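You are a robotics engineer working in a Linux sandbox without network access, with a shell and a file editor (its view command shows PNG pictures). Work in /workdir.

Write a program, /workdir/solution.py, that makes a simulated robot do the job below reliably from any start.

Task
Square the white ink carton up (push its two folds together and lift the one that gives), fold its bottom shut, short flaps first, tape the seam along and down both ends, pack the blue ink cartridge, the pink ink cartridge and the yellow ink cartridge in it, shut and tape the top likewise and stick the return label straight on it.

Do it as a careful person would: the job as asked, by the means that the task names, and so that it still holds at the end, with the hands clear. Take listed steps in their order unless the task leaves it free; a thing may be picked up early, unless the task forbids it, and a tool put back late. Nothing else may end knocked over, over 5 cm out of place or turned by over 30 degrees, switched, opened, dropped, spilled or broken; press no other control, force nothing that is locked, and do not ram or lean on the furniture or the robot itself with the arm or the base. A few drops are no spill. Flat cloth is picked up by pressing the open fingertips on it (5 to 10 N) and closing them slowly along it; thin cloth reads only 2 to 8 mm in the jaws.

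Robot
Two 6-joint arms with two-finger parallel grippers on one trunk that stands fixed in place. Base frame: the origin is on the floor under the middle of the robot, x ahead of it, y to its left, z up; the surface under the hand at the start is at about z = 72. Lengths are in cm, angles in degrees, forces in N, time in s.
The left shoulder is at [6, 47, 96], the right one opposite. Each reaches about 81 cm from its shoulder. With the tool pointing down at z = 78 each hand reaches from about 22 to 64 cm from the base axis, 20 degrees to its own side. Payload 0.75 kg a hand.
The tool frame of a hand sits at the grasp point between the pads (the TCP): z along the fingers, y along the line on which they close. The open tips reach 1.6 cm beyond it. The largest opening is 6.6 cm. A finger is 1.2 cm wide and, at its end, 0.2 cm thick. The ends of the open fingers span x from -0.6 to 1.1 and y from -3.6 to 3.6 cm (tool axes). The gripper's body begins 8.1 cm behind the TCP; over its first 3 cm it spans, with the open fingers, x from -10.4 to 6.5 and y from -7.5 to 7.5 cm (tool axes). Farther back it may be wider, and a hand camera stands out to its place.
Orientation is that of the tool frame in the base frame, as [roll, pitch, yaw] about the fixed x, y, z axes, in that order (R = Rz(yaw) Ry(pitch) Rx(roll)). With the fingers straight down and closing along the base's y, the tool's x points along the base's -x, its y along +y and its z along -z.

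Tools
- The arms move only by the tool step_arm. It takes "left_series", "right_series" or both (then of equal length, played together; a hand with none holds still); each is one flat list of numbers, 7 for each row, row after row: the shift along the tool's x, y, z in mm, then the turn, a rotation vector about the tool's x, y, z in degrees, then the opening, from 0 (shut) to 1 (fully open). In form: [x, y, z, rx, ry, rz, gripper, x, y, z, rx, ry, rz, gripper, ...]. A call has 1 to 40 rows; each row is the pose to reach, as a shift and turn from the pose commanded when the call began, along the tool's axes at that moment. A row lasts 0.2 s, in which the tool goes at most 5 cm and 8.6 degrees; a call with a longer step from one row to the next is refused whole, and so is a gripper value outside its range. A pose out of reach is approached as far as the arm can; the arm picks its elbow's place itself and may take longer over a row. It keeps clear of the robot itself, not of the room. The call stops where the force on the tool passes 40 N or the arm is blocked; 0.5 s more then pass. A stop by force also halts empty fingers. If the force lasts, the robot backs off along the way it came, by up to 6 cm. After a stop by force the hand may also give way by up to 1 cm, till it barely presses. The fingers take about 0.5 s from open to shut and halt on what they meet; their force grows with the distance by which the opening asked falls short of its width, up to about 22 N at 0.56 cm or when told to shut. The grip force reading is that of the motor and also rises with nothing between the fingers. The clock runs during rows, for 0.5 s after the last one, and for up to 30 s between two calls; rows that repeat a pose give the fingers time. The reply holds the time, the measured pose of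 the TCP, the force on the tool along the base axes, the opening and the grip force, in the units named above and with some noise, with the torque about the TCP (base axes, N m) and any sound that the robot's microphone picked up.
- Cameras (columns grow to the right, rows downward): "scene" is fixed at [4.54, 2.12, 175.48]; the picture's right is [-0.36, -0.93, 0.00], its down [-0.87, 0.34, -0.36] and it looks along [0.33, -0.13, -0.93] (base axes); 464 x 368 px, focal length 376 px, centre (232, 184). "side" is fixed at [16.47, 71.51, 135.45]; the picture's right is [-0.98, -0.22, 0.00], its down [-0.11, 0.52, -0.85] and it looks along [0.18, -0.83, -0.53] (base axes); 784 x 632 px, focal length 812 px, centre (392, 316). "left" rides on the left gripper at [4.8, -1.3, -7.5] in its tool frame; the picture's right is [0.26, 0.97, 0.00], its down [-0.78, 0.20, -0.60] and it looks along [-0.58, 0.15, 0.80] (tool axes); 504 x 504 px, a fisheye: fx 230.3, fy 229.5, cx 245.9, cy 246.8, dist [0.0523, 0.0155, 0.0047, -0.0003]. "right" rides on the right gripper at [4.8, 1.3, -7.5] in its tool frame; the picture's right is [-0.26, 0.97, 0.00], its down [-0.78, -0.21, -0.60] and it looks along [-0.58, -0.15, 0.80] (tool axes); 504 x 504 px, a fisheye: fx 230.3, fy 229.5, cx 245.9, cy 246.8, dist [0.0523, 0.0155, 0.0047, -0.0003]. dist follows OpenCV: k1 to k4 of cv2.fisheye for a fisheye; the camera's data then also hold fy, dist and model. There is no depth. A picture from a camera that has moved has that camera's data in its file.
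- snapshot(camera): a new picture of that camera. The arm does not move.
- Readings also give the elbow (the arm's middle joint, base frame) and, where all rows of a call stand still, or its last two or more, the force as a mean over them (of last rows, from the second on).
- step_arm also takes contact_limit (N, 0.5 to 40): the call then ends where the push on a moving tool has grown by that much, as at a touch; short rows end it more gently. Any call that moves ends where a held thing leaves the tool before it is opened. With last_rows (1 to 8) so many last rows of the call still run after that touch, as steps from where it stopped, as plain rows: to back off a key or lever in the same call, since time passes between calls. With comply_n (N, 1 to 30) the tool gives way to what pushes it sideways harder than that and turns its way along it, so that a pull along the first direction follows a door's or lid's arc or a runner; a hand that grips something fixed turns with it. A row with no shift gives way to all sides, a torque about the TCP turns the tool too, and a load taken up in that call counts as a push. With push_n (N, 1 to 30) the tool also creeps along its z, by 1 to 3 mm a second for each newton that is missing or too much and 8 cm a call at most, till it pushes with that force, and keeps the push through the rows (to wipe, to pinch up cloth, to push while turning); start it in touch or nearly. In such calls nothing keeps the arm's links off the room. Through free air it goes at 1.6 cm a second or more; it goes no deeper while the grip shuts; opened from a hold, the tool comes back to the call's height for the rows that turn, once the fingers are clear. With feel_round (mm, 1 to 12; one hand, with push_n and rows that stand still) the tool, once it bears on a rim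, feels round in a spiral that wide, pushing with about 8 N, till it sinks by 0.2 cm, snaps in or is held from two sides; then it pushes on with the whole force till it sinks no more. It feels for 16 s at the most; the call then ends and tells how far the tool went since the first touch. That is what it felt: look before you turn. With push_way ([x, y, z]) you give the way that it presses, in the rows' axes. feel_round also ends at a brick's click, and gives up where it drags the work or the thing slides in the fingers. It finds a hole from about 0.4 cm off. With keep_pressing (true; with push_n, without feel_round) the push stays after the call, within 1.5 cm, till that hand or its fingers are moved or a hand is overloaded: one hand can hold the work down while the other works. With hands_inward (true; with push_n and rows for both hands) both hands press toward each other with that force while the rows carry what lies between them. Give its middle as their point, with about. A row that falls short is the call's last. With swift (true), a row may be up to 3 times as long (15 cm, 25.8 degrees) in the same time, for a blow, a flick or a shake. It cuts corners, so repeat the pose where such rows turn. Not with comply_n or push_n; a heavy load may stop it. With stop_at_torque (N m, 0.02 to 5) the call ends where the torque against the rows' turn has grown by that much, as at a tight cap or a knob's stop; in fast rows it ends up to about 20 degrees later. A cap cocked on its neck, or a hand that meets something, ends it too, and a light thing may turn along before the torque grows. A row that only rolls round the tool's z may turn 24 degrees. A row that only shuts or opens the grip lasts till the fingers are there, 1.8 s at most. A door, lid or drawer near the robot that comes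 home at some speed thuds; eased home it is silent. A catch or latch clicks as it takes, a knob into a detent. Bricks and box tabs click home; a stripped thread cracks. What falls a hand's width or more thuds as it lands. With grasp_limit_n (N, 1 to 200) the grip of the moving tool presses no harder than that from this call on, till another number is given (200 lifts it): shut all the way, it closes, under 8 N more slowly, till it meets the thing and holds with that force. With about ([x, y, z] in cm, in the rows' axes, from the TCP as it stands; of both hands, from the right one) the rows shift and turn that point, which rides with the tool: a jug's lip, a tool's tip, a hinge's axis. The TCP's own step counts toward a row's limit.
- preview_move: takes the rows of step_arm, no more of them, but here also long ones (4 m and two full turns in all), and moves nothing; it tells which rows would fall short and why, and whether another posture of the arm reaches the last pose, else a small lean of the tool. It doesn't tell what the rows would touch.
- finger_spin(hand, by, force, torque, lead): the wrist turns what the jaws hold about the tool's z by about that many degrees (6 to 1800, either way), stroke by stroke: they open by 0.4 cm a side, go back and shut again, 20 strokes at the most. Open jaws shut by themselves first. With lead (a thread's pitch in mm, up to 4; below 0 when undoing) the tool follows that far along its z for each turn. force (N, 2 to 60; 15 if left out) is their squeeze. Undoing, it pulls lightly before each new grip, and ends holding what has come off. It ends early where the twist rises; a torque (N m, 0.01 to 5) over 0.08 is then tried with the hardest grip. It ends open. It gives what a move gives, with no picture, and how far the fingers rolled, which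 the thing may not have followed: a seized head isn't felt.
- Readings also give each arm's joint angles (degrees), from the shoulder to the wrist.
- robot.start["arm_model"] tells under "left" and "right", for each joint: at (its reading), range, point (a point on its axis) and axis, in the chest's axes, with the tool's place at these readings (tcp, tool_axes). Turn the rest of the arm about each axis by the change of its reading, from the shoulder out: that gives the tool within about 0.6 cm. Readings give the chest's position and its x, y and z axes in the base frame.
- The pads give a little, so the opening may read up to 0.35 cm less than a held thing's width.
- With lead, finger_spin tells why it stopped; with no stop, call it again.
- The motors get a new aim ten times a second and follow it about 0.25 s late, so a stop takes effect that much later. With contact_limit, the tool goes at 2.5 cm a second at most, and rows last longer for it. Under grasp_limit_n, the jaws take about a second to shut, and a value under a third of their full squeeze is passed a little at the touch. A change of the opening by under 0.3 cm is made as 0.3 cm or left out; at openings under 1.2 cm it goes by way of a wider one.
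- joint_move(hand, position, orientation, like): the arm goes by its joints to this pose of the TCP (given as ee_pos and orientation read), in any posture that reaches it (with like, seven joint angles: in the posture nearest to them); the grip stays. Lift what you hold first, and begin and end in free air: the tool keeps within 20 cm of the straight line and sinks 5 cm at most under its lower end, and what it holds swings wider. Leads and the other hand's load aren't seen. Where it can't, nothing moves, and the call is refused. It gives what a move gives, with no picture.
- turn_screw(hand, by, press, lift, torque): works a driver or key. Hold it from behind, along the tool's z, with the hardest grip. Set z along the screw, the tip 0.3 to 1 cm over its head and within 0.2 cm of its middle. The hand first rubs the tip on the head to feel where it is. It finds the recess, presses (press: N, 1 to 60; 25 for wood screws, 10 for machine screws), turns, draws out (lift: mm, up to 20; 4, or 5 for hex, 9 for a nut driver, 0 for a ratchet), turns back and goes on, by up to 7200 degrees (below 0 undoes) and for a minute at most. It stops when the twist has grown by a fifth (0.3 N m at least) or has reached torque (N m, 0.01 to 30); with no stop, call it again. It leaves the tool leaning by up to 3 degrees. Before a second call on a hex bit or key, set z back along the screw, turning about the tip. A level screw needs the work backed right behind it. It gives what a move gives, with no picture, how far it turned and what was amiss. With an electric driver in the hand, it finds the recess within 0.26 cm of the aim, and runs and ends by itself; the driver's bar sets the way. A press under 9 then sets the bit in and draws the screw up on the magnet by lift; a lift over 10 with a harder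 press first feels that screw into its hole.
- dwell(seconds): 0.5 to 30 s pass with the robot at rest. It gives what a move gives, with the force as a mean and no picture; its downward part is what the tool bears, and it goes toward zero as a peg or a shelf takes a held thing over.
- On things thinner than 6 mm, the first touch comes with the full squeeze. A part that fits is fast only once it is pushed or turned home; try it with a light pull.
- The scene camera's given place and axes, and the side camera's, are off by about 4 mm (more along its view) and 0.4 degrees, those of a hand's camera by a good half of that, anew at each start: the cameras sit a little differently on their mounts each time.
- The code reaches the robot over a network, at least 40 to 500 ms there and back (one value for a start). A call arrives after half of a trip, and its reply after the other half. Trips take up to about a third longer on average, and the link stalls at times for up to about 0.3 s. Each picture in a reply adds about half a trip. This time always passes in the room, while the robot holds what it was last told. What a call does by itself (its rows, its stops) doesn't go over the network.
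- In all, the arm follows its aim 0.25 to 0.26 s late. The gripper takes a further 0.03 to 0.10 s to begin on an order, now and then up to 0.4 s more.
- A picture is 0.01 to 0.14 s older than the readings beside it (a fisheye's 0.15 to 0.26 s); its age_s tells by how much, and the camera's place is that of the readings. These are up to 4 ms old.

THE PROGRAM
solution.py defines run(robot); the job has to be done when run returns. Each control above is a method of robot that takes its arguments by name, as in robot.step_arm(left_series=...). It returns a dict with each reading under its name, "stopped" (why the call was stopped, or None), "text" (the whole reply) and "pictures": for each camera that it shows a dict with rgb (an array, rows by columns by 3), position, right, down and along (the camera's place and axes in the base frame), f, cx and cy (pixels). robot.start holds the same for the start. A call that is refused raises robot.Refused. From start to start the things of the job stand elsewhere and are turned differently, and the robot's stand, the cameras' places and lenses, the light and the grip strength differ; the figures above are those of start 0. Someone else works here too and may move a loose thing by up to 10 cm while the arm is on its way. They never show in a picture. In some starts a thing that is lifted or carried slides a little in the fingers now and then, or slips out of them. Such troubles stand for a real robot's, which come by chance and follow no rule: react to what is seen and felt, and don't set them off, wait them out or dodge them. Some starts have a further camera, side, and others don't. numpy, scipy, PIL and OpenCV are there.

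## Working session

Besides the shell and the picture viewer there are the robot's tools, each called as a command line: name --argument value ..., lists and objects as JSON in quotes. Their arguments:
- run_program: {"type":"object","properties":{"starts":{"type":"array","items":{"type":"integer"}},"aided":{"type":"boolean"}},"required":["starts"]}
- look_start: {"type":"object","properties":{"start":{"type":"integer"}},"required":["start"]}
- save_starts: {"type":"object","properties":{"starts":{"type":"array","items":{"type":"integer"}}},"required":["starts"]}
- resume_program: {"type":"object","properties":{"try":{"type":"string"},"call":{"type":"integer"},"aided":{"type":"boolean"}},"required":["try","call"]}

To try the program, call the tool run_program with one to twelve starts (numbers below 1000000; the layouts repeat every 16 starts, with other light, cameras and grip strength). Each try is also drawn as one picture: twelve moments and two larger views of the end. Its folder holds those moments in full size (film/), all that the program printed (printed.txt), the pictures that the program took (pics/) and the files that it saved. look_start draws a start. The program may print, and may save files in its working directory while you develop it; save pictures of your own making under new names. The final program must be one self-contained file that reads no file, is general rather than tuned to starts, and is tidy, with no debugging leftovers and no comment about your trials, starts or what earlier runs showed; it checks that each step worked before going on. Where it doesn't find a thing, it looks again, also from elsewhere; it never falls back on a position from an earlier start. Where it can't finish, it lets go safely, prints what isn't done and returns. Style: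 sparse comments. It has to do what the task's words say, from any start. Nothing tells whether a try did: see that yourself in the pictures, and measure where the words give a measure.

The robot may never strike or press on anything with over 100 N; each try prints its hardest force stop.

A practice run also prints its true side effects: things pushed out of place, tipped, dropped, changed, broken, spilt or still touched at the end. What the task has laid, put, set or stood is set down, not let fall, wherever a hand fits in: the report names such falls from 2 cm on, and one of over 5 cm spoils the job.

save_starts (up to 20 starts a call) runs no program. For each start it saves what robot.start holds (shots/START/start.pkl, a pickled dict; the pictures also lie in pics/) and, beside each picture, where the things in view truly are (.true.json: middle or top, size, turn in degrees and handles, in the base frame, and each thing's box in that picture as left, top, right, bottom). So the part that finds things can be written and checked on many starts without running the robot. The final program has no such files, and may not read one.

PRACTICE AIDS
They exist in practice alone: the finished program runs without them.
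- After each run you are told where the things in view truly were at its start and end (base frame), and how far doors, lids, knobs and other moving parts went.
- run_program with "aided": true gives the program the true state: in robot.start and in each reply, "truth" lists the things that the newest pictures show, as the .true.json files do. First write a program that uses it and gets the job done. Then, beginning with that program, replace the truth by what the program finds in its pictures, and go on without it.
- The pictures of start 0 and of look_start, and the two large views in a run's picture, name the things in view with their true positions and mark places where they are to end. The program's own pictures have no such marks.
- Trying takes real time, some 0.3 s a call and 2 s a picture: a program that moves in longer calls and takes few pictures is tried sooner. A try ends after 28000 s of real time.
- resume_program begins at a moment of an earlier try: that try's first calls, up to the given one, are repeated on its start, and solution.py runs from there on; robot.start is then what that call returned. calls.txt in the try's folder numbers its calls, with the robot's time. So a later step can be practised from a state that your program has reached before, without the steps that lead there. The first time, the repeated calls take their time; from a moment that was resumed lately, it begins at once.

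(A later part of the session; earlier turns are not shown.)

```bash
cd /workdir; sed -n 1,420p dev/job.py
```

```text
def on_flap(hinge, angle, radius, off=0.35, along=0.):
    return apply(hinge, rot(Y, -angle) @ [off, along, radius])


def both(function):
    return {hand: function(hand) for hand in HANDS}


def series(stages):
    return both(lambda hand: [stage[hand] for stage in stages])


def lagging(rig, hands, limit):
    return any(np.linalg.norm(rig.arms[hand].lag) > limit for hand in hands)


def clear_way(rig, flat):
    """Frames through which the flat carton can slide to where the hands can open it."""
    rim, finger = apply(inverse(flat.frame), box_points(flat.box(), 2)), box_points(span([-5, -32, 3], [-0.5, -26, 5]), 2)
    lack = lambda frame, points, room: max(0, room - min(clearance(apply(frame, points), box) for box in rig.boxes('carton')))
    frames = lambda x, y, yaw, first: [flat.frame, shifted(flat.frame, first * Y), placed(x, y, TABLE, yaw)]

    def dislike(x, y, yaw, first):
        A, B, C = frames(x, y, yaw, first)
        crowded = 3 * max(lack(blend(B, C, s), rim, 1.5) for s in np.linspace(0.15, 1, 6)) + lack(C, rim, 2.5) + lack(C, finger, 1)
        return crowded + (3 * abs(x - CLEAR[0]) + abs(y - CLEAR[1]) / 2 + abs(yaw - CLEAR[2]) / 3 + abs(first) / 2) / 4

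    return frames(*min(itertools.product((48, 48.5, 49, 49.5), range(0, 11), range(-9, 7, 3), (0, 2, -2)), key=lambda place: dislike(*place)))


def draw(rig, flat, way):
    """Slides the flat carton with a hand pressing on either end."""

    def path(hand, y, height):
        def pressing(*orientation):
            tool = lambda frame, z: frame @ tip_pose([-1, y, height + z], toward(*orientation))
            return {hand: [tool(way[0], 9), *[tool(frame, 0) for frame in way], tool(way[-1], 9)]}

        return pressing(*choose(rig, itertools.product(range(0, 360, 20), (5, 14), (0, 180)), pressing, rig.room('carton'), 0.5)[0])[hand]

    paths = {'left': path('left', 8, 0.8), 'right': path('right', -22.5, 1.1)}
    to = lambda *numbers: both(lambda hand: [paths[hand][k] for k in numbers])
    approach(rig, flat, 0.5, **paths)
    rig.go(**to(1), speed=1.2, hold=0)
    rig.go(**to(1), push=both(lambda hand: -5 * Z), hold=1)
    rig.go(**to(2, 3), speed=0.8, turn=2, hold=2)
    trace(rig, 'drawn')
    rig.go(**to(3), push=both(lambda hand: 0 * Z), hold=0)
    rig.go(**to(4), hold=0)
    rig.things['carton'] = Flat(*way[-1][:2, 3], heading(way[-1][:3, 0]))


def squeeze(rig, flat):
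    """Pins the lower layer by its flap's jutting edge, pushes the right fold toward the left one and lifts it with a finger's pad."""
    level, shove, inward = (0.72, 0.5, 0.95)[rig.count['squeezes'] % 3], 0.7, flat.frame[:3, 1]

    def lifter(lean, roll):
        places = [(2, 1.3, 12, 20), (2, 1.3, 2, 20), (2, 1.3, 0, 20), (2, -0.1, 0, 20), (10, -0.2, 0, 22), (24, -0.3, 0, 25), (45, -0.3, -0.4, 28),
                  (70, 0, -0.9, 28), (95, 0, -1.2, 28), (40, 3, 8, 25)]
        return {'right': [flat.frame @ tip_pose(flat.rise(skew) + [shove - 3.5, -11.1 - out, up - 0.65], rot(Y, -lean) @ toward(90, tilt, roll),
                                                TIP - 3.3 * sin(roll) * Y) for skew, out, up, tilt in places]}

    def pin(*orientation):
        places = [(-1, 10), (-1, 2.5), (-1, level), (shove, level), (shove + 0.4, 0.45), (-1, 10)]
        return {'left': [flat.frame @ tip_pose([x - LENGTH, -0.5, z], toward(*orientation)) for x, z in places]}

    option, cost = choose(rig, itertools.product((0, 10, 20), (90, -90)), lifter, rig.room('carton'), 1, dislike=lambda lean, roll: lean / 50)
    right = lifter(*option)['right']
    boxes = [*rig.room('carton'), span([shove - LENGTH, -12, 0], [LENGTH, 13, 16], flat.frame), *hand_boxes(right[3]), *hand_boxes(right[8])]
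    option, more = choose(rig, itertools.product(range(-20, 11, 5), (44, 45, 46, 47), (90, -90)), pin, boxes, spared=3, margin=1,
                          dislike=lambda azimuth, tilt, roll: abs(azimuth) / 50)
    left = pin(*option)['left']
    if max(cost, more) > 1.6 and max(np.divide(gap(flat.frame, (way := clear_way(rig, flat))[-1]), [1, 4])) > 1:
        return draw(rig, flat, way)
    rig.swing(left=left, right=right, grip={'left': 0, 'right': 1})
    confirm(rig, flat)
    rig.count['squeezes'] += 1
    rig.go(left=left[1], right=right[1], speed=1.5)
    rig.learn(*HANDS)
    rig.go(left=left[2:4], speed=0.5, hold=0)
    rig.go(left=left[4], speed=0.1, push={'left': -10 * Z}, hold=1)
    trace(rig, 'pinned', 'side scene left')
    rig.go(right=[right[2], blend(right[2], right[3], 0.7)], speed=0.5, hold=1)
    rig.press(rig.right, rig.right.at, inward, 1.5, 6)
    right = [shifted(T, np.clip(inward @ (rig.right.at - right[3])[:3, 3], -0.5, 1.2) * inward) for T in right]
    trace(rig, 'touch')
    rig.go(right=right[4:6], speed=0.5, hold=0)
    trace(rig, 'a24', 'side scene')
    rig.go(right=right[6:9], push={'right': inward}, speed=0.8, hold=8)
    trace(rig, 'a95', 'side scene')
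    rig.go(right=[right[7], right[6], right[9]], push={'right': 0 * Z}, speed=1.2, hold=0)
    rig.go(left=left[5], push={'left': 0 * Z}, speed=1.5, hold=0)
    rig.things['carton'] = flat.at([*flat.numbers[:3], 38])


def stand(rig, flat):
    """Tips the half open carton over its far end by its upper flap, lifts it and stands it on that end."""
    depth, edge = 3, flat.frame @ pose(LENGTH * X)
    pinch = flat.rise() * [0, 0.5, 1] + [depth - 2 * LENGTH, 0, -0.15]
    tipped = lambda pitch: apply(edge, rot(Y, pitch) @ pinch)

    def stages(slant, dip, roll, turn):
        tool = lambda p, pitch, frame=edge: tip_pose(p, frame[:3, :3] @ rot(Y, pitch) @ toward(slant, 90, roll))
        end = placed(SPOT[0], -6, TABLE + 2 * LENGTH - depth, turn)
        outside, down = tipped(0) - (depth + 0.5) * edge[:3, 0], apply(end, [5.3, 0, 0.3])
        return {'right': [tool(outside + 9 * Z, dip), tool(outside + 0.5 * Z, dip), tool(tipped(0), dip), tool(tipped(0.6 * dip), dip), tool(tipped(dip + 2), dip),
                          tool(tipped(dip) * [1, 1, 0] - 2 * X + (down[2] + 1) * Z, dip + 12),
                          tool((tipped(dip) + down) / 2 * [1, 1, 0] - X + (down[2] + 5) * Z, 62, blend(edge, end, 0.5)),
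                          tool(down + 4 * Z, 90, end), tool(down, 90, end), tool(down + 6 * Z, 90, end)]}

    option, _ = choose(rig, itertools.product(range(0, 36, 5), (18, 22, 26, 30), (90, -90), range(-20, 21, 10)), stages, rig.room('carton'), 0.9,
                       dislike=lambda slant, dip, roll, turn: (slant / 40)**4 + dip / 50 + abs(turn) / 50)
    path = stages(*option)['right']
    approach(rig, flat, 0.9, right=path)
    rig.go(right=path[1:3], speed=1, hold=1)
    trace(rig, 'astride', 'side scene')
    rig.go(right=path[3], speed=0.6, grip={'right': 0.3}, ease=True, hold=0)
    rig.go(right=path[4], speed=0.6, grip={'right': 0}, ease=True)
    trace(rig, 'pinched', 'side scene')
    rig.go(right=path[5:8], speed=1.5, turn=4)
    rig.learn('right')
    trace(rig, 'hang', 'side scene')
    rig.go(right=path[8], speed=0.5, hold=1)
    trace(rig, 'down')
    rig.jaws(right=0.4)
    rig.go(right=path[9], hold=0)
    rig.things['carton'] = Carton('down', SPOT[0], -6, 90 + option[3], 45)


def half_corner(diagonal, skew):
    return (skew if diagonal > 0 else 180 - skew) / 2


def corner_opening(diagonal, skew, reach=3.3):
    return reach * sin(half_corner(diagonal, skew)) / 3.3


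def corner_grips(frame, diagonal, skew, depth, tilt, slant=0, roll=0, back=0., reach=3.3):
    """Both hands with their open jaws astride opposite upright edges, so far below the frame; the tips bear within reach of them."""
    half = half_corner(diagonal, skew)
    edge = placed(*HALF[0] * X + diagonal * HALF[1] * rot(Z, skew) @ X - depth * Z, diagonal * half)
    point = [CARD / 2 / sin(half) - reach * cos(half) * cos(slant), reach * sin(half)**2 / cos(half) * sin(slant), 0]
    grip = edge @ tip_pose(point + (back + 0.55 * cos(tilt)) * rot(Z, slant) @ X, toward(180 + slant, tilt, roll))
    return both(lambda hand: frame @ FACING[hand] @ grip)


def diagonal_heading(diagonal, skew=90):
    return heading(HALF[0] * X + diagonal * HALF[1] * rot(Z, skew) @ X)


def overbend(rig, carton):
    """Pushes two upright edges toward each other, past square, so that the walls spring back to square. A sharp edge jams if taken deep."""
    diagonal = 1 if carton.skew < 100 else -1
    reach = lambda skew: np.interp(half_corner(diagonal, skew), [27, 47, 62], [1.4, 1.9, 3.3])
    angle = 55 if diagonal < 0 else 138 + 4 * (carton.skew > 70)
    skews = [*np.linspace(carton.skew, angle, 5), (angle + 90) / 2, 90 - 4 * diagonal]
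    line = placed(*carton.frame[:3, 3], carton.yaw + diagonal_heading(diagonal, carton.skew))
    end = placed(*SPOT + [-1, 1], line[2, 3], np.clip(heading(line[:3, 0]) % 360, 68, 116))

    def stages(tilt, slant):
        def grips(skew, part, back=0):
            frame = blend(line, end, min(1, part / 4)) @ pose(R=rot(Z, -diagonal_heading(diagonal, skew)))
            return corner_grips(frame, diagonal, skew, 4.5, tilt, slant, back=back, reach=reach(skew))

        return series([grips(carton.skew, 0, 6), *map(grips, skews, range(7)), grips(skews[-1], 7, 5)])

    option, cost = choose(rig, itertools.product((45, 55, 65, 75), range(-30, 31, 10)), stages, rig.room('carton'), 0.8,
                          dislike=lambda tilt, slant: abs(slant) / 20 + (tilt < 50))
    if cost > 6:
        return carry(rig, carton, [*SPOT, 95 - diagonal_heading(diagonal, carton.skew)])
    path = stages(*option)
    opening = lambda skew, more=0.: both(lambda hand: min(1, corner_opening(diagonal, skew, reach(skew)) + more))
    approach(rig, carton, opening(carton.skew, 0.4)['left'], **path)
    rig.go(**both(lambda hand: path[hand][1]), speed=1, hold=1)
    rig.learn(*HANDS)
    rig.jaws(**opening(carton.skew, 0.03), wait=1)
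    trace(rig, 'astride')
    for k, skew in enumerate(skews[1:], 2):
        went = rig.go(**both(lambda hand: path[hand][k]), grip=opening(skew), ease=True, speed=0.6, turn=3, hold=18 * (k == 5))
        trace(rig, 'skew%d' % skew, '')
        if not went or lagging(rig, HANDS, 3.5):
            break
    rig.jaws(left=1, right=1, wait=1)
    rig.go(**both(lambda hand: path[hand][-1]), hold=0)
    rig.things['carton'] = carton.at([*end[:2, 3], heading(end[:3, 0]) - diagonal_heading(diagonal), 90])


def squared(carton):
    return 78 < carton.skew < 103


def square_up(rig):
    carton = find(rig, rig.things['carton'], Flat(*SPOT, 0, 35))
    if isinstance(carton, Carton):
        return squared(carton) or overbend(rig, carton)
    return stand(rig, carton) if carton.skew > 24 else squeeze(rig, carton)


def flip(rig, carton):
    """Turns the carton over about a diagonal, clamped between both hands."""
    depth, line = 4.75, carton.yaw + diagonal_heading(-1, carton.skew)
    start = carton.frame @ pose(-depth * Z)

    def frames(x, y, sense, way):
        turned = lambda part, z: pose([x, y, z], rot(rot(Z, way) @ X, 180 * sense * part) @ rot(Z, way - line) @ start[:3, :3])
        return [turned(0, start[2, 3]), *[turned(part, np.interp(part, [0, 0.6, 1], [90.5, 91.5, 80])) for part in np.linspace(0, 1, 9)], turned(1, 77.3)]

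    def stages(tilt, *place):
        tilts = [tilt, *(90 + (tilt - 90) * np.cos(np.linspace(0, math.pi, 9))), 180 - tilt]
        grips = lambda frame, tilt, back=0: corner_grips(frame, -1, carton.skew, 0, tilt, roll=180, back=back)
        way = frames(*place)
        return series([grips(start, tilt, 6), grips(start, tilt), *map(grips, way, tilts), grips(way[-1], tilts[-1], 4)])

    option, _ = choose(rig, itertools.product((55, 62, 70), (40, 43), (-7, -4, -1), (1, -1), (80, 90, 100)), stages, rig.room('carton'), 0.7,
                       dislike=lambda tilt, x, y, sense, way: (70 - tilt) / 30 + abs(y + 4) / 20 + (100 - way) / 100)
    path = stages(*option)
    part = lambda first, last: both(lambda hand: path[hand][first:last])
    clamp = lambda way, force: {'left': -force * rot(Z, way) @ X, 'right': force * rot(Z, way) @ X}
    approach(rig, carton, 0.7, **path)
    rig.go(**part(1, 2), speed=1, hold=0)
    rig.go(**part(1, 2), push=clamp(line, 10), hold=1)
    rig.go(**part(2, 3), push=clamp(option[-1], 11), speed=1.2, turn=3, hold=1)
    trace(rig, 'clamped')
    rig.go(**part(3, 4), speed=1, hold=1)
    trace(rig, 'up', 'side scene')
    rig.go(**part(4, 12), speed=1.5, turn=5, hold=1)
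    trace(rig, 'over', 'side scene')
    rig.go(**part(12, 13), speed=0.6, hold=1)
    trace(rig, 'down')
    rig.go(**part(12, 13), push=clamp(0, 0), hold=1)
    rig.go(**part(13, 14), speed=1.5, hold=0)
    end = frames(*option[1:])[-1]
    rig.things['carton'] = Carton('up', *end[:2, 3], heading(end[:3, 0]), 180 - carton.skew)


def turn_over(rig):
    carton = find(rig, rig.things['carton'])
    unturned = Carton('down', *carton.numbers[:4], 90, 90, 90, 90)
    if carton.way == 'up' and taped(unturned, carton.view):
        carton = find(rig, unturned)
    return carton.way == 'up' or flip(rig, carton)


def astray(carton, place=WORKING, slack=1.):
    return np.linalg.norm(carton.middle - place[:2]) > 2 * slack or abs(carton.yaw - place[2]) > 6 * slack


def carry(rig, carton, place):
    """Lifts the open carton by a long flap and sets it down at a place; sliding would skew it."""

    def plan(hand):
        def stages(side, along, lean, roll, turn):
            pinch = inverse(carton.frame) @ carton.hinge(HANDS[side], 'long') @ tip_pose([0, along, FLAP - 3], toward(90, lean, roll))
            tool = lambda s, z: placed(*carton.middle + s * (place[:2] - carton.middle), carton.frame[2, 3] + z, carton.yaw + s * turn) @ pinch
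            return {hand: [tool(0, 6), tool(0, 0), *[tool(s, 2) for s in np.linspace(0, 1, 6)], tool(1, 0), tool(1, 5)]}

        turns = wrap(place[2] - carton.yaw, 180) * np.array([1, 0.5])
        option, cost = choose(rig, itertools.product((0, 1), (0, -3, 3), range(-24, 25, 8), (0, 180), [*turns, turns[0] - 180 * np.sign(turns[0])]), stages,
                              rig.room('carton'), 0.7, dislike=lambda side, along, lean, roll, turn: abs(along) / 10 + abs(lean) / 80 + 2 * (turn == turns[1] != 0))
        return cost, hand, stages(*option)[hand], option[-1]

    _, hand, path, turn = min(map(plan, HANDS))
    approach(rig, carton, 0.7, **{hand: path})
    rig.go(**{hand: path[1]}, speed=1.2, hold=1)
    rig.jaws(**{hand: 0})
    rig.go(**{hand: path[2:-2]}, speed=1.2, turn=4, hold=1)
    trace(rig, 'carried', '')
    rig.go(**{hand: path[-2]}, speed=0.5, hold=1)
    rig.jaws(**{hand: 0.4})
    rig.go(**{hand: path[-1]}, hold=0)
    rig.things['carton'] = carton.at([*place[:2], carton.yaw + turn])


def steer(rig, carton, place=WORKING):
    """Turns and slides the carton toward a place by its edges."""
    turn = place[2] - carton.yaw

    def stages(diagonal, part, tilt, slant):
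        end = carton.at([*place[:2], carton.yaw + part * turn]).frame
        grips = lambda frame, back=0: corner_grips(frame, diagonal, carton.skew, 2.5, tilt, slant, back=back)
        return series([grips(carton.frame, 4), *[grips(blend(carton.frame, end, s)) for s in np.linspace(0, 1, 4)], grips(end, 4)])

    tilts = (60, 70) if min(carton.bent.values()) < -20 else (40, 50, 60)
    option, _ = choose(rig, itertools.product((1, -1), np.linspace(0, 1, 21), tilts, (0, -20, 20)), stages, rig.room('carton'), 0.7,
                       dislike=lambda diagonal, part, tilt, slant: abs(turn) * (1 - part) / 5 + abs(slant) / 80)
    path = stages(*option)
    approach(rig, carton, corner_opening(option[0], carton.skew), **path)
    rig.go(**both(lambda hand: path[hand][1]), speed=1, hold=1)
    rig.go(**both(lambda hand: path[hand][2:-1]), speed=1.2, turn=3, hold=1)
    trace(rig, 'steered', '')
    rig.go(**both(lambda hand: path[hand][-1]), grip=both(lambda hand: 1), hold=1)
    rig.things['carton'] = carton.at([*place[:2], carton.yaw + option[1] * turn])


def fingertip(rig, hand, points, boxes, allowed, spared=2.4):
    """Poses that lead shut fingertips along some points."""
    shifts = np.array([pose(point) for point in points])

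    def along(*orientation):
        return {hand: shifts @ tip_pose([0, 0, 0], toward(*orientation))}

    option, _ = choose(rig, [o for o in ORIENTATIONS if allowed(toward(*o)[:, 2])], along, boxes, spared=spared,
                       dislike=lambda azimuth, tilt, roll: tilt / 200)
    return list(along(*option)[hand])


def splay(rig, carton, kind):
    """Bends a pair of flaps outward to make room for the hand."""
    angle = {'long': 75, 'short': 90}[kind]

    def path(hand):
        points = [on_flap(carton.hinge(hand, kind), a, 6, -0.4) for a in np.linspace(35, -angle, 5)]
        boxes = [*rig.room('carton'), carton.beyond(hand, kind), carton.box(flaps=False), *carton.flaps(OTHER[kind])]
        return fingertip(rig, hand, [points[0] + 5 * Z, *points, points[-1] + 4 * Z, points[-1] + 10 * Z], boxes, lambda z: z[2] < -0.85)

    paths = both(path)
    approach(rig, carton, 0, **paths)
    rig.go(**both(lambda hand: paths[hand][1:-2]), speed=1.2)
    rig.wait(6)
    rig.go(**both(lambda hand: paths[hand][-2:]), speed=1.5)
    carton.bend(**{kind: -0.5 * angle})
    trace(rig, 'splayed')


def pinch(rig, carton, kind, hands):
    """Holds the empty carton by upright flaps, lest it slide; held at both ends it is square."""

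    def path(hand):
        def stages(along, lean, roll):
            return {hand: [carton.hinge(hand, kind) @ tip_pose([0, along, FLAP + z], toward(90, lean, roll)) for z in (2.5, -3)]}

        option, _ = choose(rig, itertools.product((0, -2, 2), range(-32, 33, 8), (0, 180)), stages,
                           [*rig.room('carton'), *carton.flaps(OTHER[kind]), carton.beyond(hand, kind)], 0.8,
                           dislike=lambda along, lean, roll: abs(along) / 10 + abs(lean) / 80)
        return stages(*option)[hand]

    paths = {hand: path(hand) for hand in hands}
    approach(rig, carton, 0.8, **paths)
    rig.go(**{hand: paths[hand][1] for hand in hands}, speed=1.2, hold=1)
    rig.jaws(**{hand: 0 for hand in hands})
    trace(rig, 'pinched')


def let_go(rig, hand):
    rig.jaws(**{hand: 0.5}, wait=2)
    rig.go(**{hand: shifted(rig.arms[hand].goal, 5 * Z)}, hold=0)


def fold(rig, carton, kind, hands, angle, give=0 * Z):
    """Pushes flaps over with the fingertips, which stay on them. Where the carton gives way, the other hand follows it."""
    follower = {hand: shifted(rig.arms[hand].goal, give) for hand in HANDS if hand not in hands}

    def path(hand):
        hinge, start = carton.hinge(hand, kind), min(0, carton.bent[hand, kind])
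        along = (3.2 if hand == 'left' else -3.2) * (len(hands) - 1)
        arc = zip(np.linspace(start - 10, angle, 6), np.linspace(6, 5 + 0.6 * (kind == 'long'), 6), (0, 0.4, 0.8, 1, 1, 1))
        points = [on_flap(hinge, a, r, along=along) + part * give for a, r, part in ((start - 30, 11, 0), (start - 25, 8, 0), *arc)]
        boxes = [*rig.room('carton'), *([carton.box(flaps=False)] if kind == 'long' else carton.walls() + carton.flaps('long'))]
        boxes += hand_boxes(follower[OTHER[hand]]) if follower else [carton.beyond(hand, kind)]
        return fingertip(rig, hand, points, boxes, lambda z: z @ hinge[:3, 0] < (0.47 if start < -20 else 0.2) * z[2])

    paths = {hand: path(hand) for hand in hands}
    rig.swing(**paths, grip={hand: 0 for hand in hands})
    rig.learn(*hands)
    if len(hands) > 1:
        confirm(rig, carton)
    rig.go(**{hand: paths[hand][1:5] for hand in hands}, speed=1.2, hold=0)
    trace(rig, 'half', '')
    rig.go(**{hand: paths[hand][5:] for hand in hands}, **(follower if give.any() else {}), speed=1.2)
    trace(rig, 'folded', 'side scene')
    carton.bent.update({(hand, kind): 50 for hand in hands})
    if kind == 'long' and lagging(rig, hands, 3.5):
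        carton.bend(short=55, long=15)
        raise Again('a long flap is caught on a short one')


def withdraw(rig, carton, kind, hands):
    """Lets folded flaps come up gently."""
    path = lambda hand: [tip_pose(on_flap(carton.hinge(hand, kind), a, r), rig.arms[hand].goal[:3, :3]) for a, r in ((60, 6), (35, 7.5), (20, 11))]
    rig.go(**{hand: path(hand) for hand in hands}, push={hand: 0 * Z for hand in hands}, speed=1.5, hold=0)


def crease(rig, carton, hand):
    """Pinches a folded short flap against its wall, so that it stays down; gives the hand's way out, and to the wall's outside."""
    hinge = carton.hinge(hand, 'short')

    def stages(azimuth, tilt, along):
        places = ((1.7, 9, 10), (1.7, -2.7, 0), (0.5, -2.7, 0), (2.2, -0.6, 0), (2.2, 2.5, 0), (1.5, 9.5, 10), (-1.3, 2.5, 0), (-1.3, -2, 0))
        return {hand: [hinge @ tip_pose([-inside, along, z], toward(azimuth, tilt + more)) for inside, z, more in places]}

    options = itertools.product([side + turn for side in (90, -90) for turn in (-20, -10, 0, 10, 20)], (0, 8, 16), (-2, -1, 0, 1, 2))
    option, _ = choose(rig, options, stages, [*rig.room('carton'), *carton.flaps('long'), *hand_boxes(rig.arms[OTHER[hand]].goal)], 1,
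                       dislike=lambda azimuth, tilt, along: abs(abs(azimuth) - 90) / 100 + abs(along) / 20)
    above, astride, shut, loose, free, clear, *behind = stages(*option)[hand]
    withdraw(rig, carton, 'short', [hand])
    rig.swing(**{hand: [above, astride, shut]}, grip={hand: 1})
    rig.learn(hand)
    rig.go(**{hand: astride}, speed=1.2, push={hand: -4 * Z}, hold=1)
    trace(rig, 'astride', '')
    if lagging(rig, [hand], 1.9):
        raise Again('a finger has met the rim')
    rig.go(**{hand: shut}, speed=0.3, grip={hand: 0.26}, ease=True)
    trace(rig, 'creased', 'side scene')
    rig.wait(5)
    rig.go(**{hand: loose}, speed=0.5, grip={hand: 1}, ease=True, push={hand: 0 * Z}, hold=1)
    carton.bent[hand, 'short'] = 95
    return [free, clear], [free, *behind]


def shut_short(rig, carton):
    """Folds and creases the bottom's short flaps in turn, while the other hand backs the carton."""
    upright = [hand for hand in HANDS if carton.bent[hand, 'short'] < 20]
    pinch(rig, carton, 'short' if upright else 'long', upright or ['right'])
    if 'left' in upright:
        let_go(rig, 'left')
    fold(rig, carton, 'short', ['left'], 102)
    away, behind = crease(rig, carton, 'left')
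    rig.go(left=behind[0], hold=0)
```

```bash
cd /workdir; sed -n 420,815p dev/job.py
```

```text
    rig.go(left=behind[0], hold=0)
    rig.go(left=behind[1], grip={'left': 0}, hold=1)
    rig.go(left=behind[2], speed=1.2, hold=0)
    trace(rig, 'backed', 'scene')
    let_go(rig, 'right')
    fold(rig, carton, 'short', ['right'], 102)
    rig.go(right=crease(rig, carton, 'right')[0], left=[behind[1], away[1]], hold=0)
    trace(rig, 'sprung')


def shut(rig, carton):
    """Folds the long flaps. The cartridges bar creasing the top's right short flap, so it is held down till a long one traps it.
    The empty carton sways on the flaps that it stands on."""
    pinched = carton.way == 'down' and carton.bent['right', 'long'] < 20
    give = -2 * pinched * carton.hinge('right', 'long')[:3, 0]
    if carton.way == 'up':
        fold(rig, carton, 'short', HANDS, 104)
        rig.go(left=crease(rig, carton, 'left')[0], hold=0)
        rig.save('creased')
    if pinched:
        pinch(rig, carton, 'long', ['right'])
    fold(rig, carton, 'long', ['left'], 92)
    rig.go(left=rig.left.goal, push={'left': -15 * Z}, hold=1)
    trace(rig, 'pressed')
    if pinched:
        rig.jaws(right=0.5, wait=2)
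    rig.go(right=shifted(rig.right.goal, (99 - rig.right.tip[2]).clip(0, 10) * Z), hold=0)
    fold(rig, carton, 'long', ['right'], 95, give)
    rig.wait(6)
    rig.things['carton'] = carton = carton.at(carton.middle + give[:2])
    withdraw(rig, carton, 'long', HANDS)
    carton.bend(short=88, long=52)
    trace(rig, 'shut', 'side scene')


def close(rig):
    carton = find(rig, rig.things['carton'])
    short, long = ([carton.bent[hand, kind] for hand in HANDS] for kind in KINDS)
    if min(short + long) > 35:
        return True
    if carton.way == 'down' and max(short + long) < 20 and not squared(carton):
        return overbend(rig, carton)
    if astray(carton, FOLDING, 1.3 if max(long) < 20 else 2.5):
        return (carry if carton.way == 'down' and max(long) < 20 else steer)(rig, carton, FOLDING)
    rig.things['carton'] = carton = carton.at([*carton.numbers[:3], 90])
    return shut(rig, carton) if min(short) > 80 or max(long) > 35 or carton.way == 'up' else shut_short(rig, carton)


def release(rig, opening):
    arm = rig.right
    rig.held, arm.load, arm.cargo, arm.point = None, 0, NOTHING, TIP
    rig.jaws(right=opening, options={'grasp_limit_n': 200})


def check_hold(rig, width):
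    if abs(rig.right.opening - width) > 0.9:
        lost = rig.held
        rig.count['slips', lost] += 1
        release(rig, 0.8)
        raise Again(f'the {lost} is not in the hand')


def put_back(rig):
    """Lays what the right hand holds where it belongs."""
    rig.swing(right=rig.way_back)
    rig.go(right=rig.way_back[1:-1], speed=1)
    release(rig, 0.8)
    rig.go(right=rig.way_back[-1], speed=2, hold=1)


def pack(rig, carton, cartridge, edge):
    """Sets a cartridge across the carton, beside what is there up to an edge."""
    arm, (half, _, height) = rig.right, cartridge.half
    slot, width = edge + 1 + half, 2 * half - 0.1
    place = carton.frame @ pose([slot, 0, (0.35 if abs(slot) + half < 3.7 else 0.8) + height - RIM['up']])

    def stages(side, tilt, lean, shift, turned):
        grip = tip_pose([0, shift, 0.6], toward(side, tilt))
        pick, put = cartridge.frame @ pose(R=rot(Y, lean)) @ grip, place @ pose(R=rot(Z, turned)) @ pose(sin(side) * tilt / 20 * Y) @ grip
        return {'right': [shifted(pick, 9 * Z), pick, shifted(put, 17 * Z), put]}

    options = itertools.product((90, -90), range(-28, 29, 7), (0, -8, 8, -16, 16) if half < 2 else (0,), (0, -1.5, 1.5), (0, 180))
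    opening = min(1, width / 6.6 + 0.35)
    option, _ = choose(rig, options, stages, rig.room('carton', cartridge.name, *packed(rig)) + carton.cover(), opening - 0.15, spared=0, margin=2,
                       dislike=lambda side, tilt, lean, shift, turned: (tilt / 40)**2 + abs(lean) / 16 + abs(shift) / 5)
    over, pick, above, put = path = stages(*option)['right']
    approach(rig, cartridge, opening, 'right', right=path)
    rig.go(right=pick, speed=1.2)
    rig.jaws(right=0, options={'grasp_limit_n': 14})
    rig.held, rig.way_back, arm.cargo = cartridge.name, [over, pick, over], apply(inverse(pick), box_points(cartridge.box(), 3))
    trace(rig, 'gripped')
    check_hold(rig, width)
    rig.go(right=over, speed=1.5)
    check_hold(rig, width)
    approach(rig, carton, 0, right=[above, put])
    rig.go(right=shifted(put, 7 * Z), speed=2)
    rig.learn('right')
    check_hold(rig, width)
    rig.go(right=put, speed=1)
    trace(rig, 'put', 'scene side')
    if arm.lag[2] < -1.2:
        raise Again('the cartridge does not go down')
    rig.things[rig.held], rig.count['slips', rig.held] = cartridge.at([*place[:2, 3], carton.yaw]), 0
    release(rig, width / 6.6 + 0.12)
    rig.go(right=above, speed=2)


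def packed(rig):
    inside = lambda thing: (np.abs(apply(inverse(rig.things['carton'].frame), thing.frame[:3, 3])[:2]) < HALF).all()
    return [name for name in CARTRIDGES if inside(rig.things[name])]


def fill(rig):
    carton = find(rig, rig.things['carton'])
    left_out = [rig.things[name] for name in CARTRIDGES if name not in packed(rig)]
    upright = [kind for kind in ('long', 'short') if max(carton.bent[hand, kind] for hand in HANDS) > -20]
    if not left_out:
        return all([rig.things.pop(name) for name in CARTRIDGES])
    if astray(carton, PACKING, 1 if len(upright) == 2 else 2.5):
        return steer(rig, carton, PACKING)
    if upright:
        return splay(rig, carton, upright[0])
    cartridge = min(left_out, key=lambda thing: (thing.half[0], thing.numbers[0]))
    edge = sum(2 * rig.things[name].half[0] + 1 for name in packed(rig)) - 8.5
    return pack(rig, carton, cartridge if cartridge.view is carton.view else find(rig, cartridge), edge)


GUN_GRIP = pose([-19, 3.3, -0.9], np.diag([1., -1, -1]))
GUN_BODY = span([-16.3, -1.2, -2.9], [1.2, 11.3, 2.9])


def gun_path(rig, gun):
    """From lying to hanging: the head stays down while the handle, rising, tips in the jaws."""

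    def stages(yaw, back):
        grip = gun.frame @ GUN_GRIP @ pose(R=rot(Z, yaw))
        rise = lambda angle: shifted(grip, 19 * sin(angle) * Z + (19 - back) * (1 - cos(angle)) * gun.frame[:3, 0])
        inward = unit((SHOULDER['right'] - grip[:3, 3]) * [1, 1, 0])
        return {'right': [grip @ pose(-10 * Z), *map(rise, (0, 23, 46)), shifted(rise(46), 9 * Z + back / 3 * inward)]}

    option, _ = choose(rig, itertools.product(range(-10, 11, 2), (0, 10, 20)), stages, rig.room('gun'), 0.7,
                       dislike=lambda yaw, back: abs(yaw) / 10 + back / 100)
    return stages(*option)['right']


def take_gun(rig, gun):
    arm, path = rig.right, gun_path(rig, gun)
    approach(rig, gun, 0.8, 'right', right=path)
    rig.go(right=path[1], speed=1.2)
    rig.jaws(right=0, options={'grasp_limit_n': 16})
    rig.held, rig.way_back = 'gun', gun_path(rig, rig.home)[::-1]
    check_hold(rig, 2.2)
    arm.load, arm.load_at = 2.5, TIP
    rig.go(right=path[2:4], speed=1.2, hold=1)
    rig.jaws(right=0, wait=1, options={'grasp_limit_n': 200})
    arm.load, arm.load_at = 5, np.array([5, -1.5, 4])
    rig.go(right=path[4], speed=1.2)


class Seam:
    """Leads the gun's roller: x along the seam from the right end, z above the shut flaps."""

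    def __init__(self, rig, frame):
        self.rig, self.frame, self.fit, self.torn = rig, frame, HANGING_GUN, False
        self.look()

    def look(self):
        arm = self.rig.right
        check_hold(self.rig, 2.2)
        self.hold, self.fit = see_held_gun(self.rig, self.fit)
        arm.point, arm.load_at, arm.cargo = self.hold[:3, 3], apply(self.hold, [-12, 5, 0]), apply(self.hold, box_points(GUN_BODY, 3))
        self.at, goal = (apply(inverse(self.frame) @ tool, arm.point) for tool in (arm.at, arm.goal))
        self.lag = goal - self.at

    def pose(self, place, lean):
        return self.frame @ pose(place, rot(Y, lean) @ np.column_stack([-Z, -X, Y])) @ inverse(self.hold)

    def fly(self, way, speed):
        self.rig.go(right=[self.pose(self.lag.clip(-2, 2) + [x, 0, z], lean) for x, z, lean in way], push={'right': 0 * Z}, speed=speed, hold=2)
        self.look()
        seam_report(self, way[-1], 0 * Z)

    def hover(self, x, z, lean, via=()):
        """Goes through the air, with a look after the places on the way."""
        for way in [via][:len(via)] + 3 * [[(x, z, lean)]]:
            self.fly(way, 0.8)
            if np.linalg.norm((self.at - [x, 0, z]) * [1, 1, 0.7]) < 0.5:
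                break

    def leave(self, lean):
        """Draws the gun off, up and back along the seam."""
        x, _, z = self.at
        out = x + 2 * np.sign(x) * (z < 0)
        self.fly([(out, z + 1.5, lean), (out, 6, lean), *[(x, 7, 1.2 * x + 10) for x in (4, -6, -14) if x < out - 4]], 1.5)

    def roll(self, x, z, lean, way, force, wait=0):
        """Goes one step, pressing one way, with the gun as it now sits in the jaws; tells whether tape was heard to run."""
        goal = np.where(way, self.at, [x, self.at[1] - np.clip(self.at[1], -0.8, 0.8), z])
        self.rig.press(self.rig.right, self.pose(goal, lean), self.frame[:3, :3] @ way, force, wait)
        self.look()
        seam_report(self, (x, z, lean), force * way)
        return self.rig.heard('rip') > 0

    def lay(self, places, way, least, round_edge=False, sag=0.):
        """Lands at the first place and rolls through the others; where no tape is heard to run, it goes back and presses harder.
        Round an edge the tape has to run as the roller lands, if it was not drawn out before."""
        places, heard = np.array(places), 0
        for force in np.linspace(least, 5.5, 4):
            round_edge &= not self.rig.heard('rip')
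            for step, k in enumerate(range(heard + 1, len(places))):
                if self.roll(*places[k] + sag * Y, way, force, wait=0 if step else 16):
                    heard = k
                self.torn, sag = self.torn or self.rig.heard('snap') and way[0] <= 0 and self.at[2] > -4.5, 0
                if np.abs(places[k] - places[heard])[:2].max() > 3.2 or round_edge and not heard:
                    break
            else:
                return
            off = -way[[0, 2, 1]]
            self.hover(*places[heard] + 0.7 * off, via=[np.r_[self.at[::2], places[k, 2]] + 1.2 * off])
        self.leave(places[heard, 2])
        raise Again('the tape does not run')


def tape(rig, carton, gun):
    """The left hand holds the flaps down, first astride the seam and then beside it, while the right one runs the gun."""
    top, end = shifted(carton.frame, 0.52 * Z), HALF[0] + CARD / 2 + ROLLER
    astride = lambda z: top @ tip_pose([5, 0, z], toward(180, 40))
    beside = lambda z: top @ tip_pose([4, -5.6, z], toward(123, 40, -90))
    along = [(x, ROLLER, np.interp(x, [-7, 10], [5, 28])) for x in (-10.2, -9.2, -6.8, -4, -1.2, 1.6, 4.4, 7.2, 10)]
    near, far = [(-end, z, -28) for z in (-5.7, -4.2, -3, -1.2)], [(end, z, 61) for z in (-1, -1.6, -4.2, -6.2)]
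    approach(rig, carton, 1, left=[astride(9), astride(0)])
    rig.go(left=astride(0.2), speed=1, hold=1)
    rig.go(left=astride(0.2), push={'left': -14 * Z}, hold=1)
    trace(rig, 'held', 'side scene')
    take_gun(rig, gun)
    rig.save('gun')
    seam = Seam(rig, top @ pose(-0.45 * Y))
    rig.swing(right=[seam.pose([x, 0, z], lean) for x, z, lean in ((-end - 2.5, 5, -15), near[0], along[4], far[-1])], speed=2.5)
    rig.learn('right')
    rig.heard('snap')
    seam.look()
    seam.hover(-end - 0.7, *near[0][1:])
    seam.lay(near, X, 2.8)
    seam.frame = top @ pose(np.clip(seam.at[0] + end, -0.8, 0.8) * X)
    trace(rig, 'leg', 'side scene')
    seam.hover(along[0][0], 2.1, 5, via=[(-end - 0.7, -1, -28), (-end - 0.4, 2.2, -15)])
    seam.lay(along[:4], -Z, 4, round_edge=True)
    carton.bend(short=90, long=90)
    rig.go(left=astride(4), push={'left': 0 * Z}, hold=0)
    rig.go(left=[beside(3), beside(0.2)], grip={'left': 0}, ease=True, speed=1.5, hold=1)
    rig.go(left=beside(0.2), push={'left': -14 * Z}, hold=1)
    rig.save('beside')
    seam.lay(along[3:], -Z, 4)
    seam.hover(end + 0.7, -0.7, 61, via=[(10.4, 2.2, 34), (end + 0.7, 1.2, 61)])
    seam.lay(far, -X, 3.3, round_edge=True, sag=0.9)
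    trace(rig, 'leg', 'side scene')
    for lean in (50, 42, 34, 26):
        seam.roll(*seam.at[::2], lean, -X, 2.8)
        if rig.heard('snap'):
            break
    rig.count['strips', carton.way] += not seam.torn
    seam.leave(42)
    rig.go(left=beside(9), push={'left': 0 * Z}, hold=1)
    trace(rig, 'taped', 'side scene')
    put_back(rig)
    rig.things['gun'] = rig.home


def bare(carton, view, length, ys):
    """How much of a stretch of the shut carton's seam shows no tape."""
    places = apply(carton.frame, np.dstack(np.meshgrid(np.arange(-length, length + 1), ys, 0.52)))
    return view.camera.sample(places, view.pale).mean()


def taped(carton, view):
    return bare(carton, view, 10, [-0.8, 0.8]) < 0.2


def seal(rig):
    carton = find(rig, rig.things['carton'])
    print('  bare', bare(carton, carton.view, 10, [-0.8, 0.8]))  #D
    if rig.count['strips', carton.way] and taped(carton, carton.view):
        return True
    gun = rig.things['gun']
    return steer(rig, carton) if astray(carton) else tape(rig, carton, gun if gun.view is carton.view else find(rig, gun))


HANGING = 10.3


def stick(rig, carton, label):
    """Peels the label off by its free end, lands the other end first and lays it down from there."""
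    place = carton.frame @ placed(0, -2.8, 0.52, 180)

    def picking(roll, dip):
        pinch = label.frame @ tip_pose([1.1 - LABEL[0], 0, 0], toward(0, 90 - dip, roll))
        raised = shifted(pinch, label.frame[:3, :3] @ [-3, 0, 9])
        return {'left': [shifted(pinch, -4 * label.frame[:3, 0]), pinch, pinch @ pose(-2 * Z), raised, shifted(raised, 7 * Z),
                         laying(roll, 38, 7), laying(roll, 7)]}

    def laying(roll, angle, above=0.):
        return place @ tip_pose([LABEL[0] - HANGING * cos(angle), 0, HANGING * sin(angle) + above], toward(0, 65, roll))

    (roll, dip), _ = choose(rig, itertools.product((90, -90), (15, 20, 25, 30, 35)), picking, rig.room('label', 'carton'), 0.4,
                            dislike=lambda roll, dip: abs(dip - 22) / 50)
    path = picking(roll, dip)['left']
    approach(rig, label, 0.45, left=path)
    rig.go(left=path[1], speed=1, hold=1)
    rig.jaws(left=0)
    trace(rig, 'pinched', 'side scene')
    rig.go(left=path[2:5], speed=1, hold=0)
    rig.go(left=path[5], speed=2, hold=0)
    rig.go(left=laying(roll, 38, 2), speed=1)
    rig.learn('left')
    trace(rig, 'over', 'side scene')
    rig.go(left=[laying(roll, 38, -0.6), *[laying(roll, angle) for angle in (28, 20, 12)]], speed=0.5, hold=1)
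    trace(rig, 'laid', 'side scene')

    def pressing(tilt, turn):
        return {'right': [place @ tip_pose([x, 0, z], toward(180, tilt, turn)) for x, z in ((5, 6), (5, 0), (-5, 0))]}

    option, _ = choose(rig, itertools.product((10, 20, 30, 40), (0, 180)), pressing, rig.room('carton'), 0.6)
    over = lambda x, z: place @ tip_pose([x, 0, z], toward(180, *option))

    def dab(x):
        rig.go(right=[over(x, 1.2), over(x, 0)], push={'right': 0 * Z}, speed=0.8, hold=0)
        rig.go(right=over(x, 0), push={'right': -6 * Z}, hold=1)

    rig.swing(right=pressing(*option)['right'], grip={'right': 0.65})
    rig.learn('right')
    for x in (5, 3.5, 2, 0.5):
        dab(x)
        if x > 1:
            rig.go(right=over(x, 1.2), push={'right': 0 * Z}, hold=0)
    rig.go(left=laying(roll, 7), speed=0.6, hold=0)
    rig.jaws(left=0.25)
    rig.go(left=shifted(laying(roll, 7), place[:3, :3] @ [-3, 0, 0.8]), speed=0.5, hold=0)
    rig.go(left=shifted(laying(roll, 7), place[:3, :3] @ [-10, 0, 7]), speed=1.5, hold=0)
    trace(rig, 'let go', 'side scene')
    for x in (0.5, -1, -2.4, -3.8, -5.1):
        if x < 0:
            dab(x)
        rig.go(right=over(x, 1.2), push={'right': 0 * Z}, hold=0)
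    rig.go(right=over(-5, 9), hold=0)
    trace(rig, 'labelled', 'side scene')


def label_it(rig):
    carton, label = find(rig, rig.things['carton']), rig.things['label']
    print('  bare', bare(carton, carton.view, 4, [-1, 0]))  #D
    if bare(carton, carton.view, 4, [-1, 0]) > 0.7 and label.view is not carton.view:
        return True
    return steer(rig, carton) if astray(carton, slack=2) else stick(rig, carton, label if label.view is carton.view else find(rig, label))


def recover(rig):
    """Puts back what is in the hand, eases off and rises."""
    if rig.held:
        rise = np.clip(100 - apply(rig.right.at, rig.right.point)[2], 0, 14)
        rig.go(right=rig.right.aim, push={'right': 0 * Z}, hold=0)
        rig.go(right=shifted(rig.right.goal, rise * Z), speed=1.5)
        put_back(rig)
    rig.go(**both(lambda hand: rig.arms[hand].aim), push=both(lambda hand: 0 * Z), grip=both(lambda hand: max(rig.arms[hand].grip, 0.3)))
    rig.go(**both(lambda hand: shifted(rig.arms[hand].goal, np.clip(100 - rig.arms[hand].tip[2], 0, 6) * Z)), hold=0)


def persist(rig, step, rounds):
    """Each round of a step begins with a look, and either finds the step done or takes it further."""
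    for _ in range(rounds):
        try:
            if step(rig):
                return
        except Again as why:
            print(f'Again: {why}.')
            with contextlib.suppress(Again):
                recover(rig)
        rig.save('round')
    raise Failed('it does not work out')


STEPS = [('find the things', survey, 1), ('square the carton up', square_up, 14), ('fold its bottom shut', close, 9), ('tape its bottom', seal, 7),
         ('turn it over', turn_over, 5), ('pack the cartridges', fill, 16), ('fold its top shut', close, 7), ('tape its top', seal, 7),
         ('stick the label on', label_it, 6)]


def run(robot):
    rig, left_to_do = Rig(robot), list(STEPS)
    try:
        while left_to_do:
            persist(rig, *left_to_do[0][1:])
            left_to_do.pop(0)
    except (Failed, robot.Refused) as why:
        print(f'Stopped, since {why}. Not done: ' + '; '.join(name for name, _, _ in left_to_do) + '.')
        with contextlib.suppress(Again, robot.Refused):
            recover(rig)
            rig.swing(**PARKED)
```

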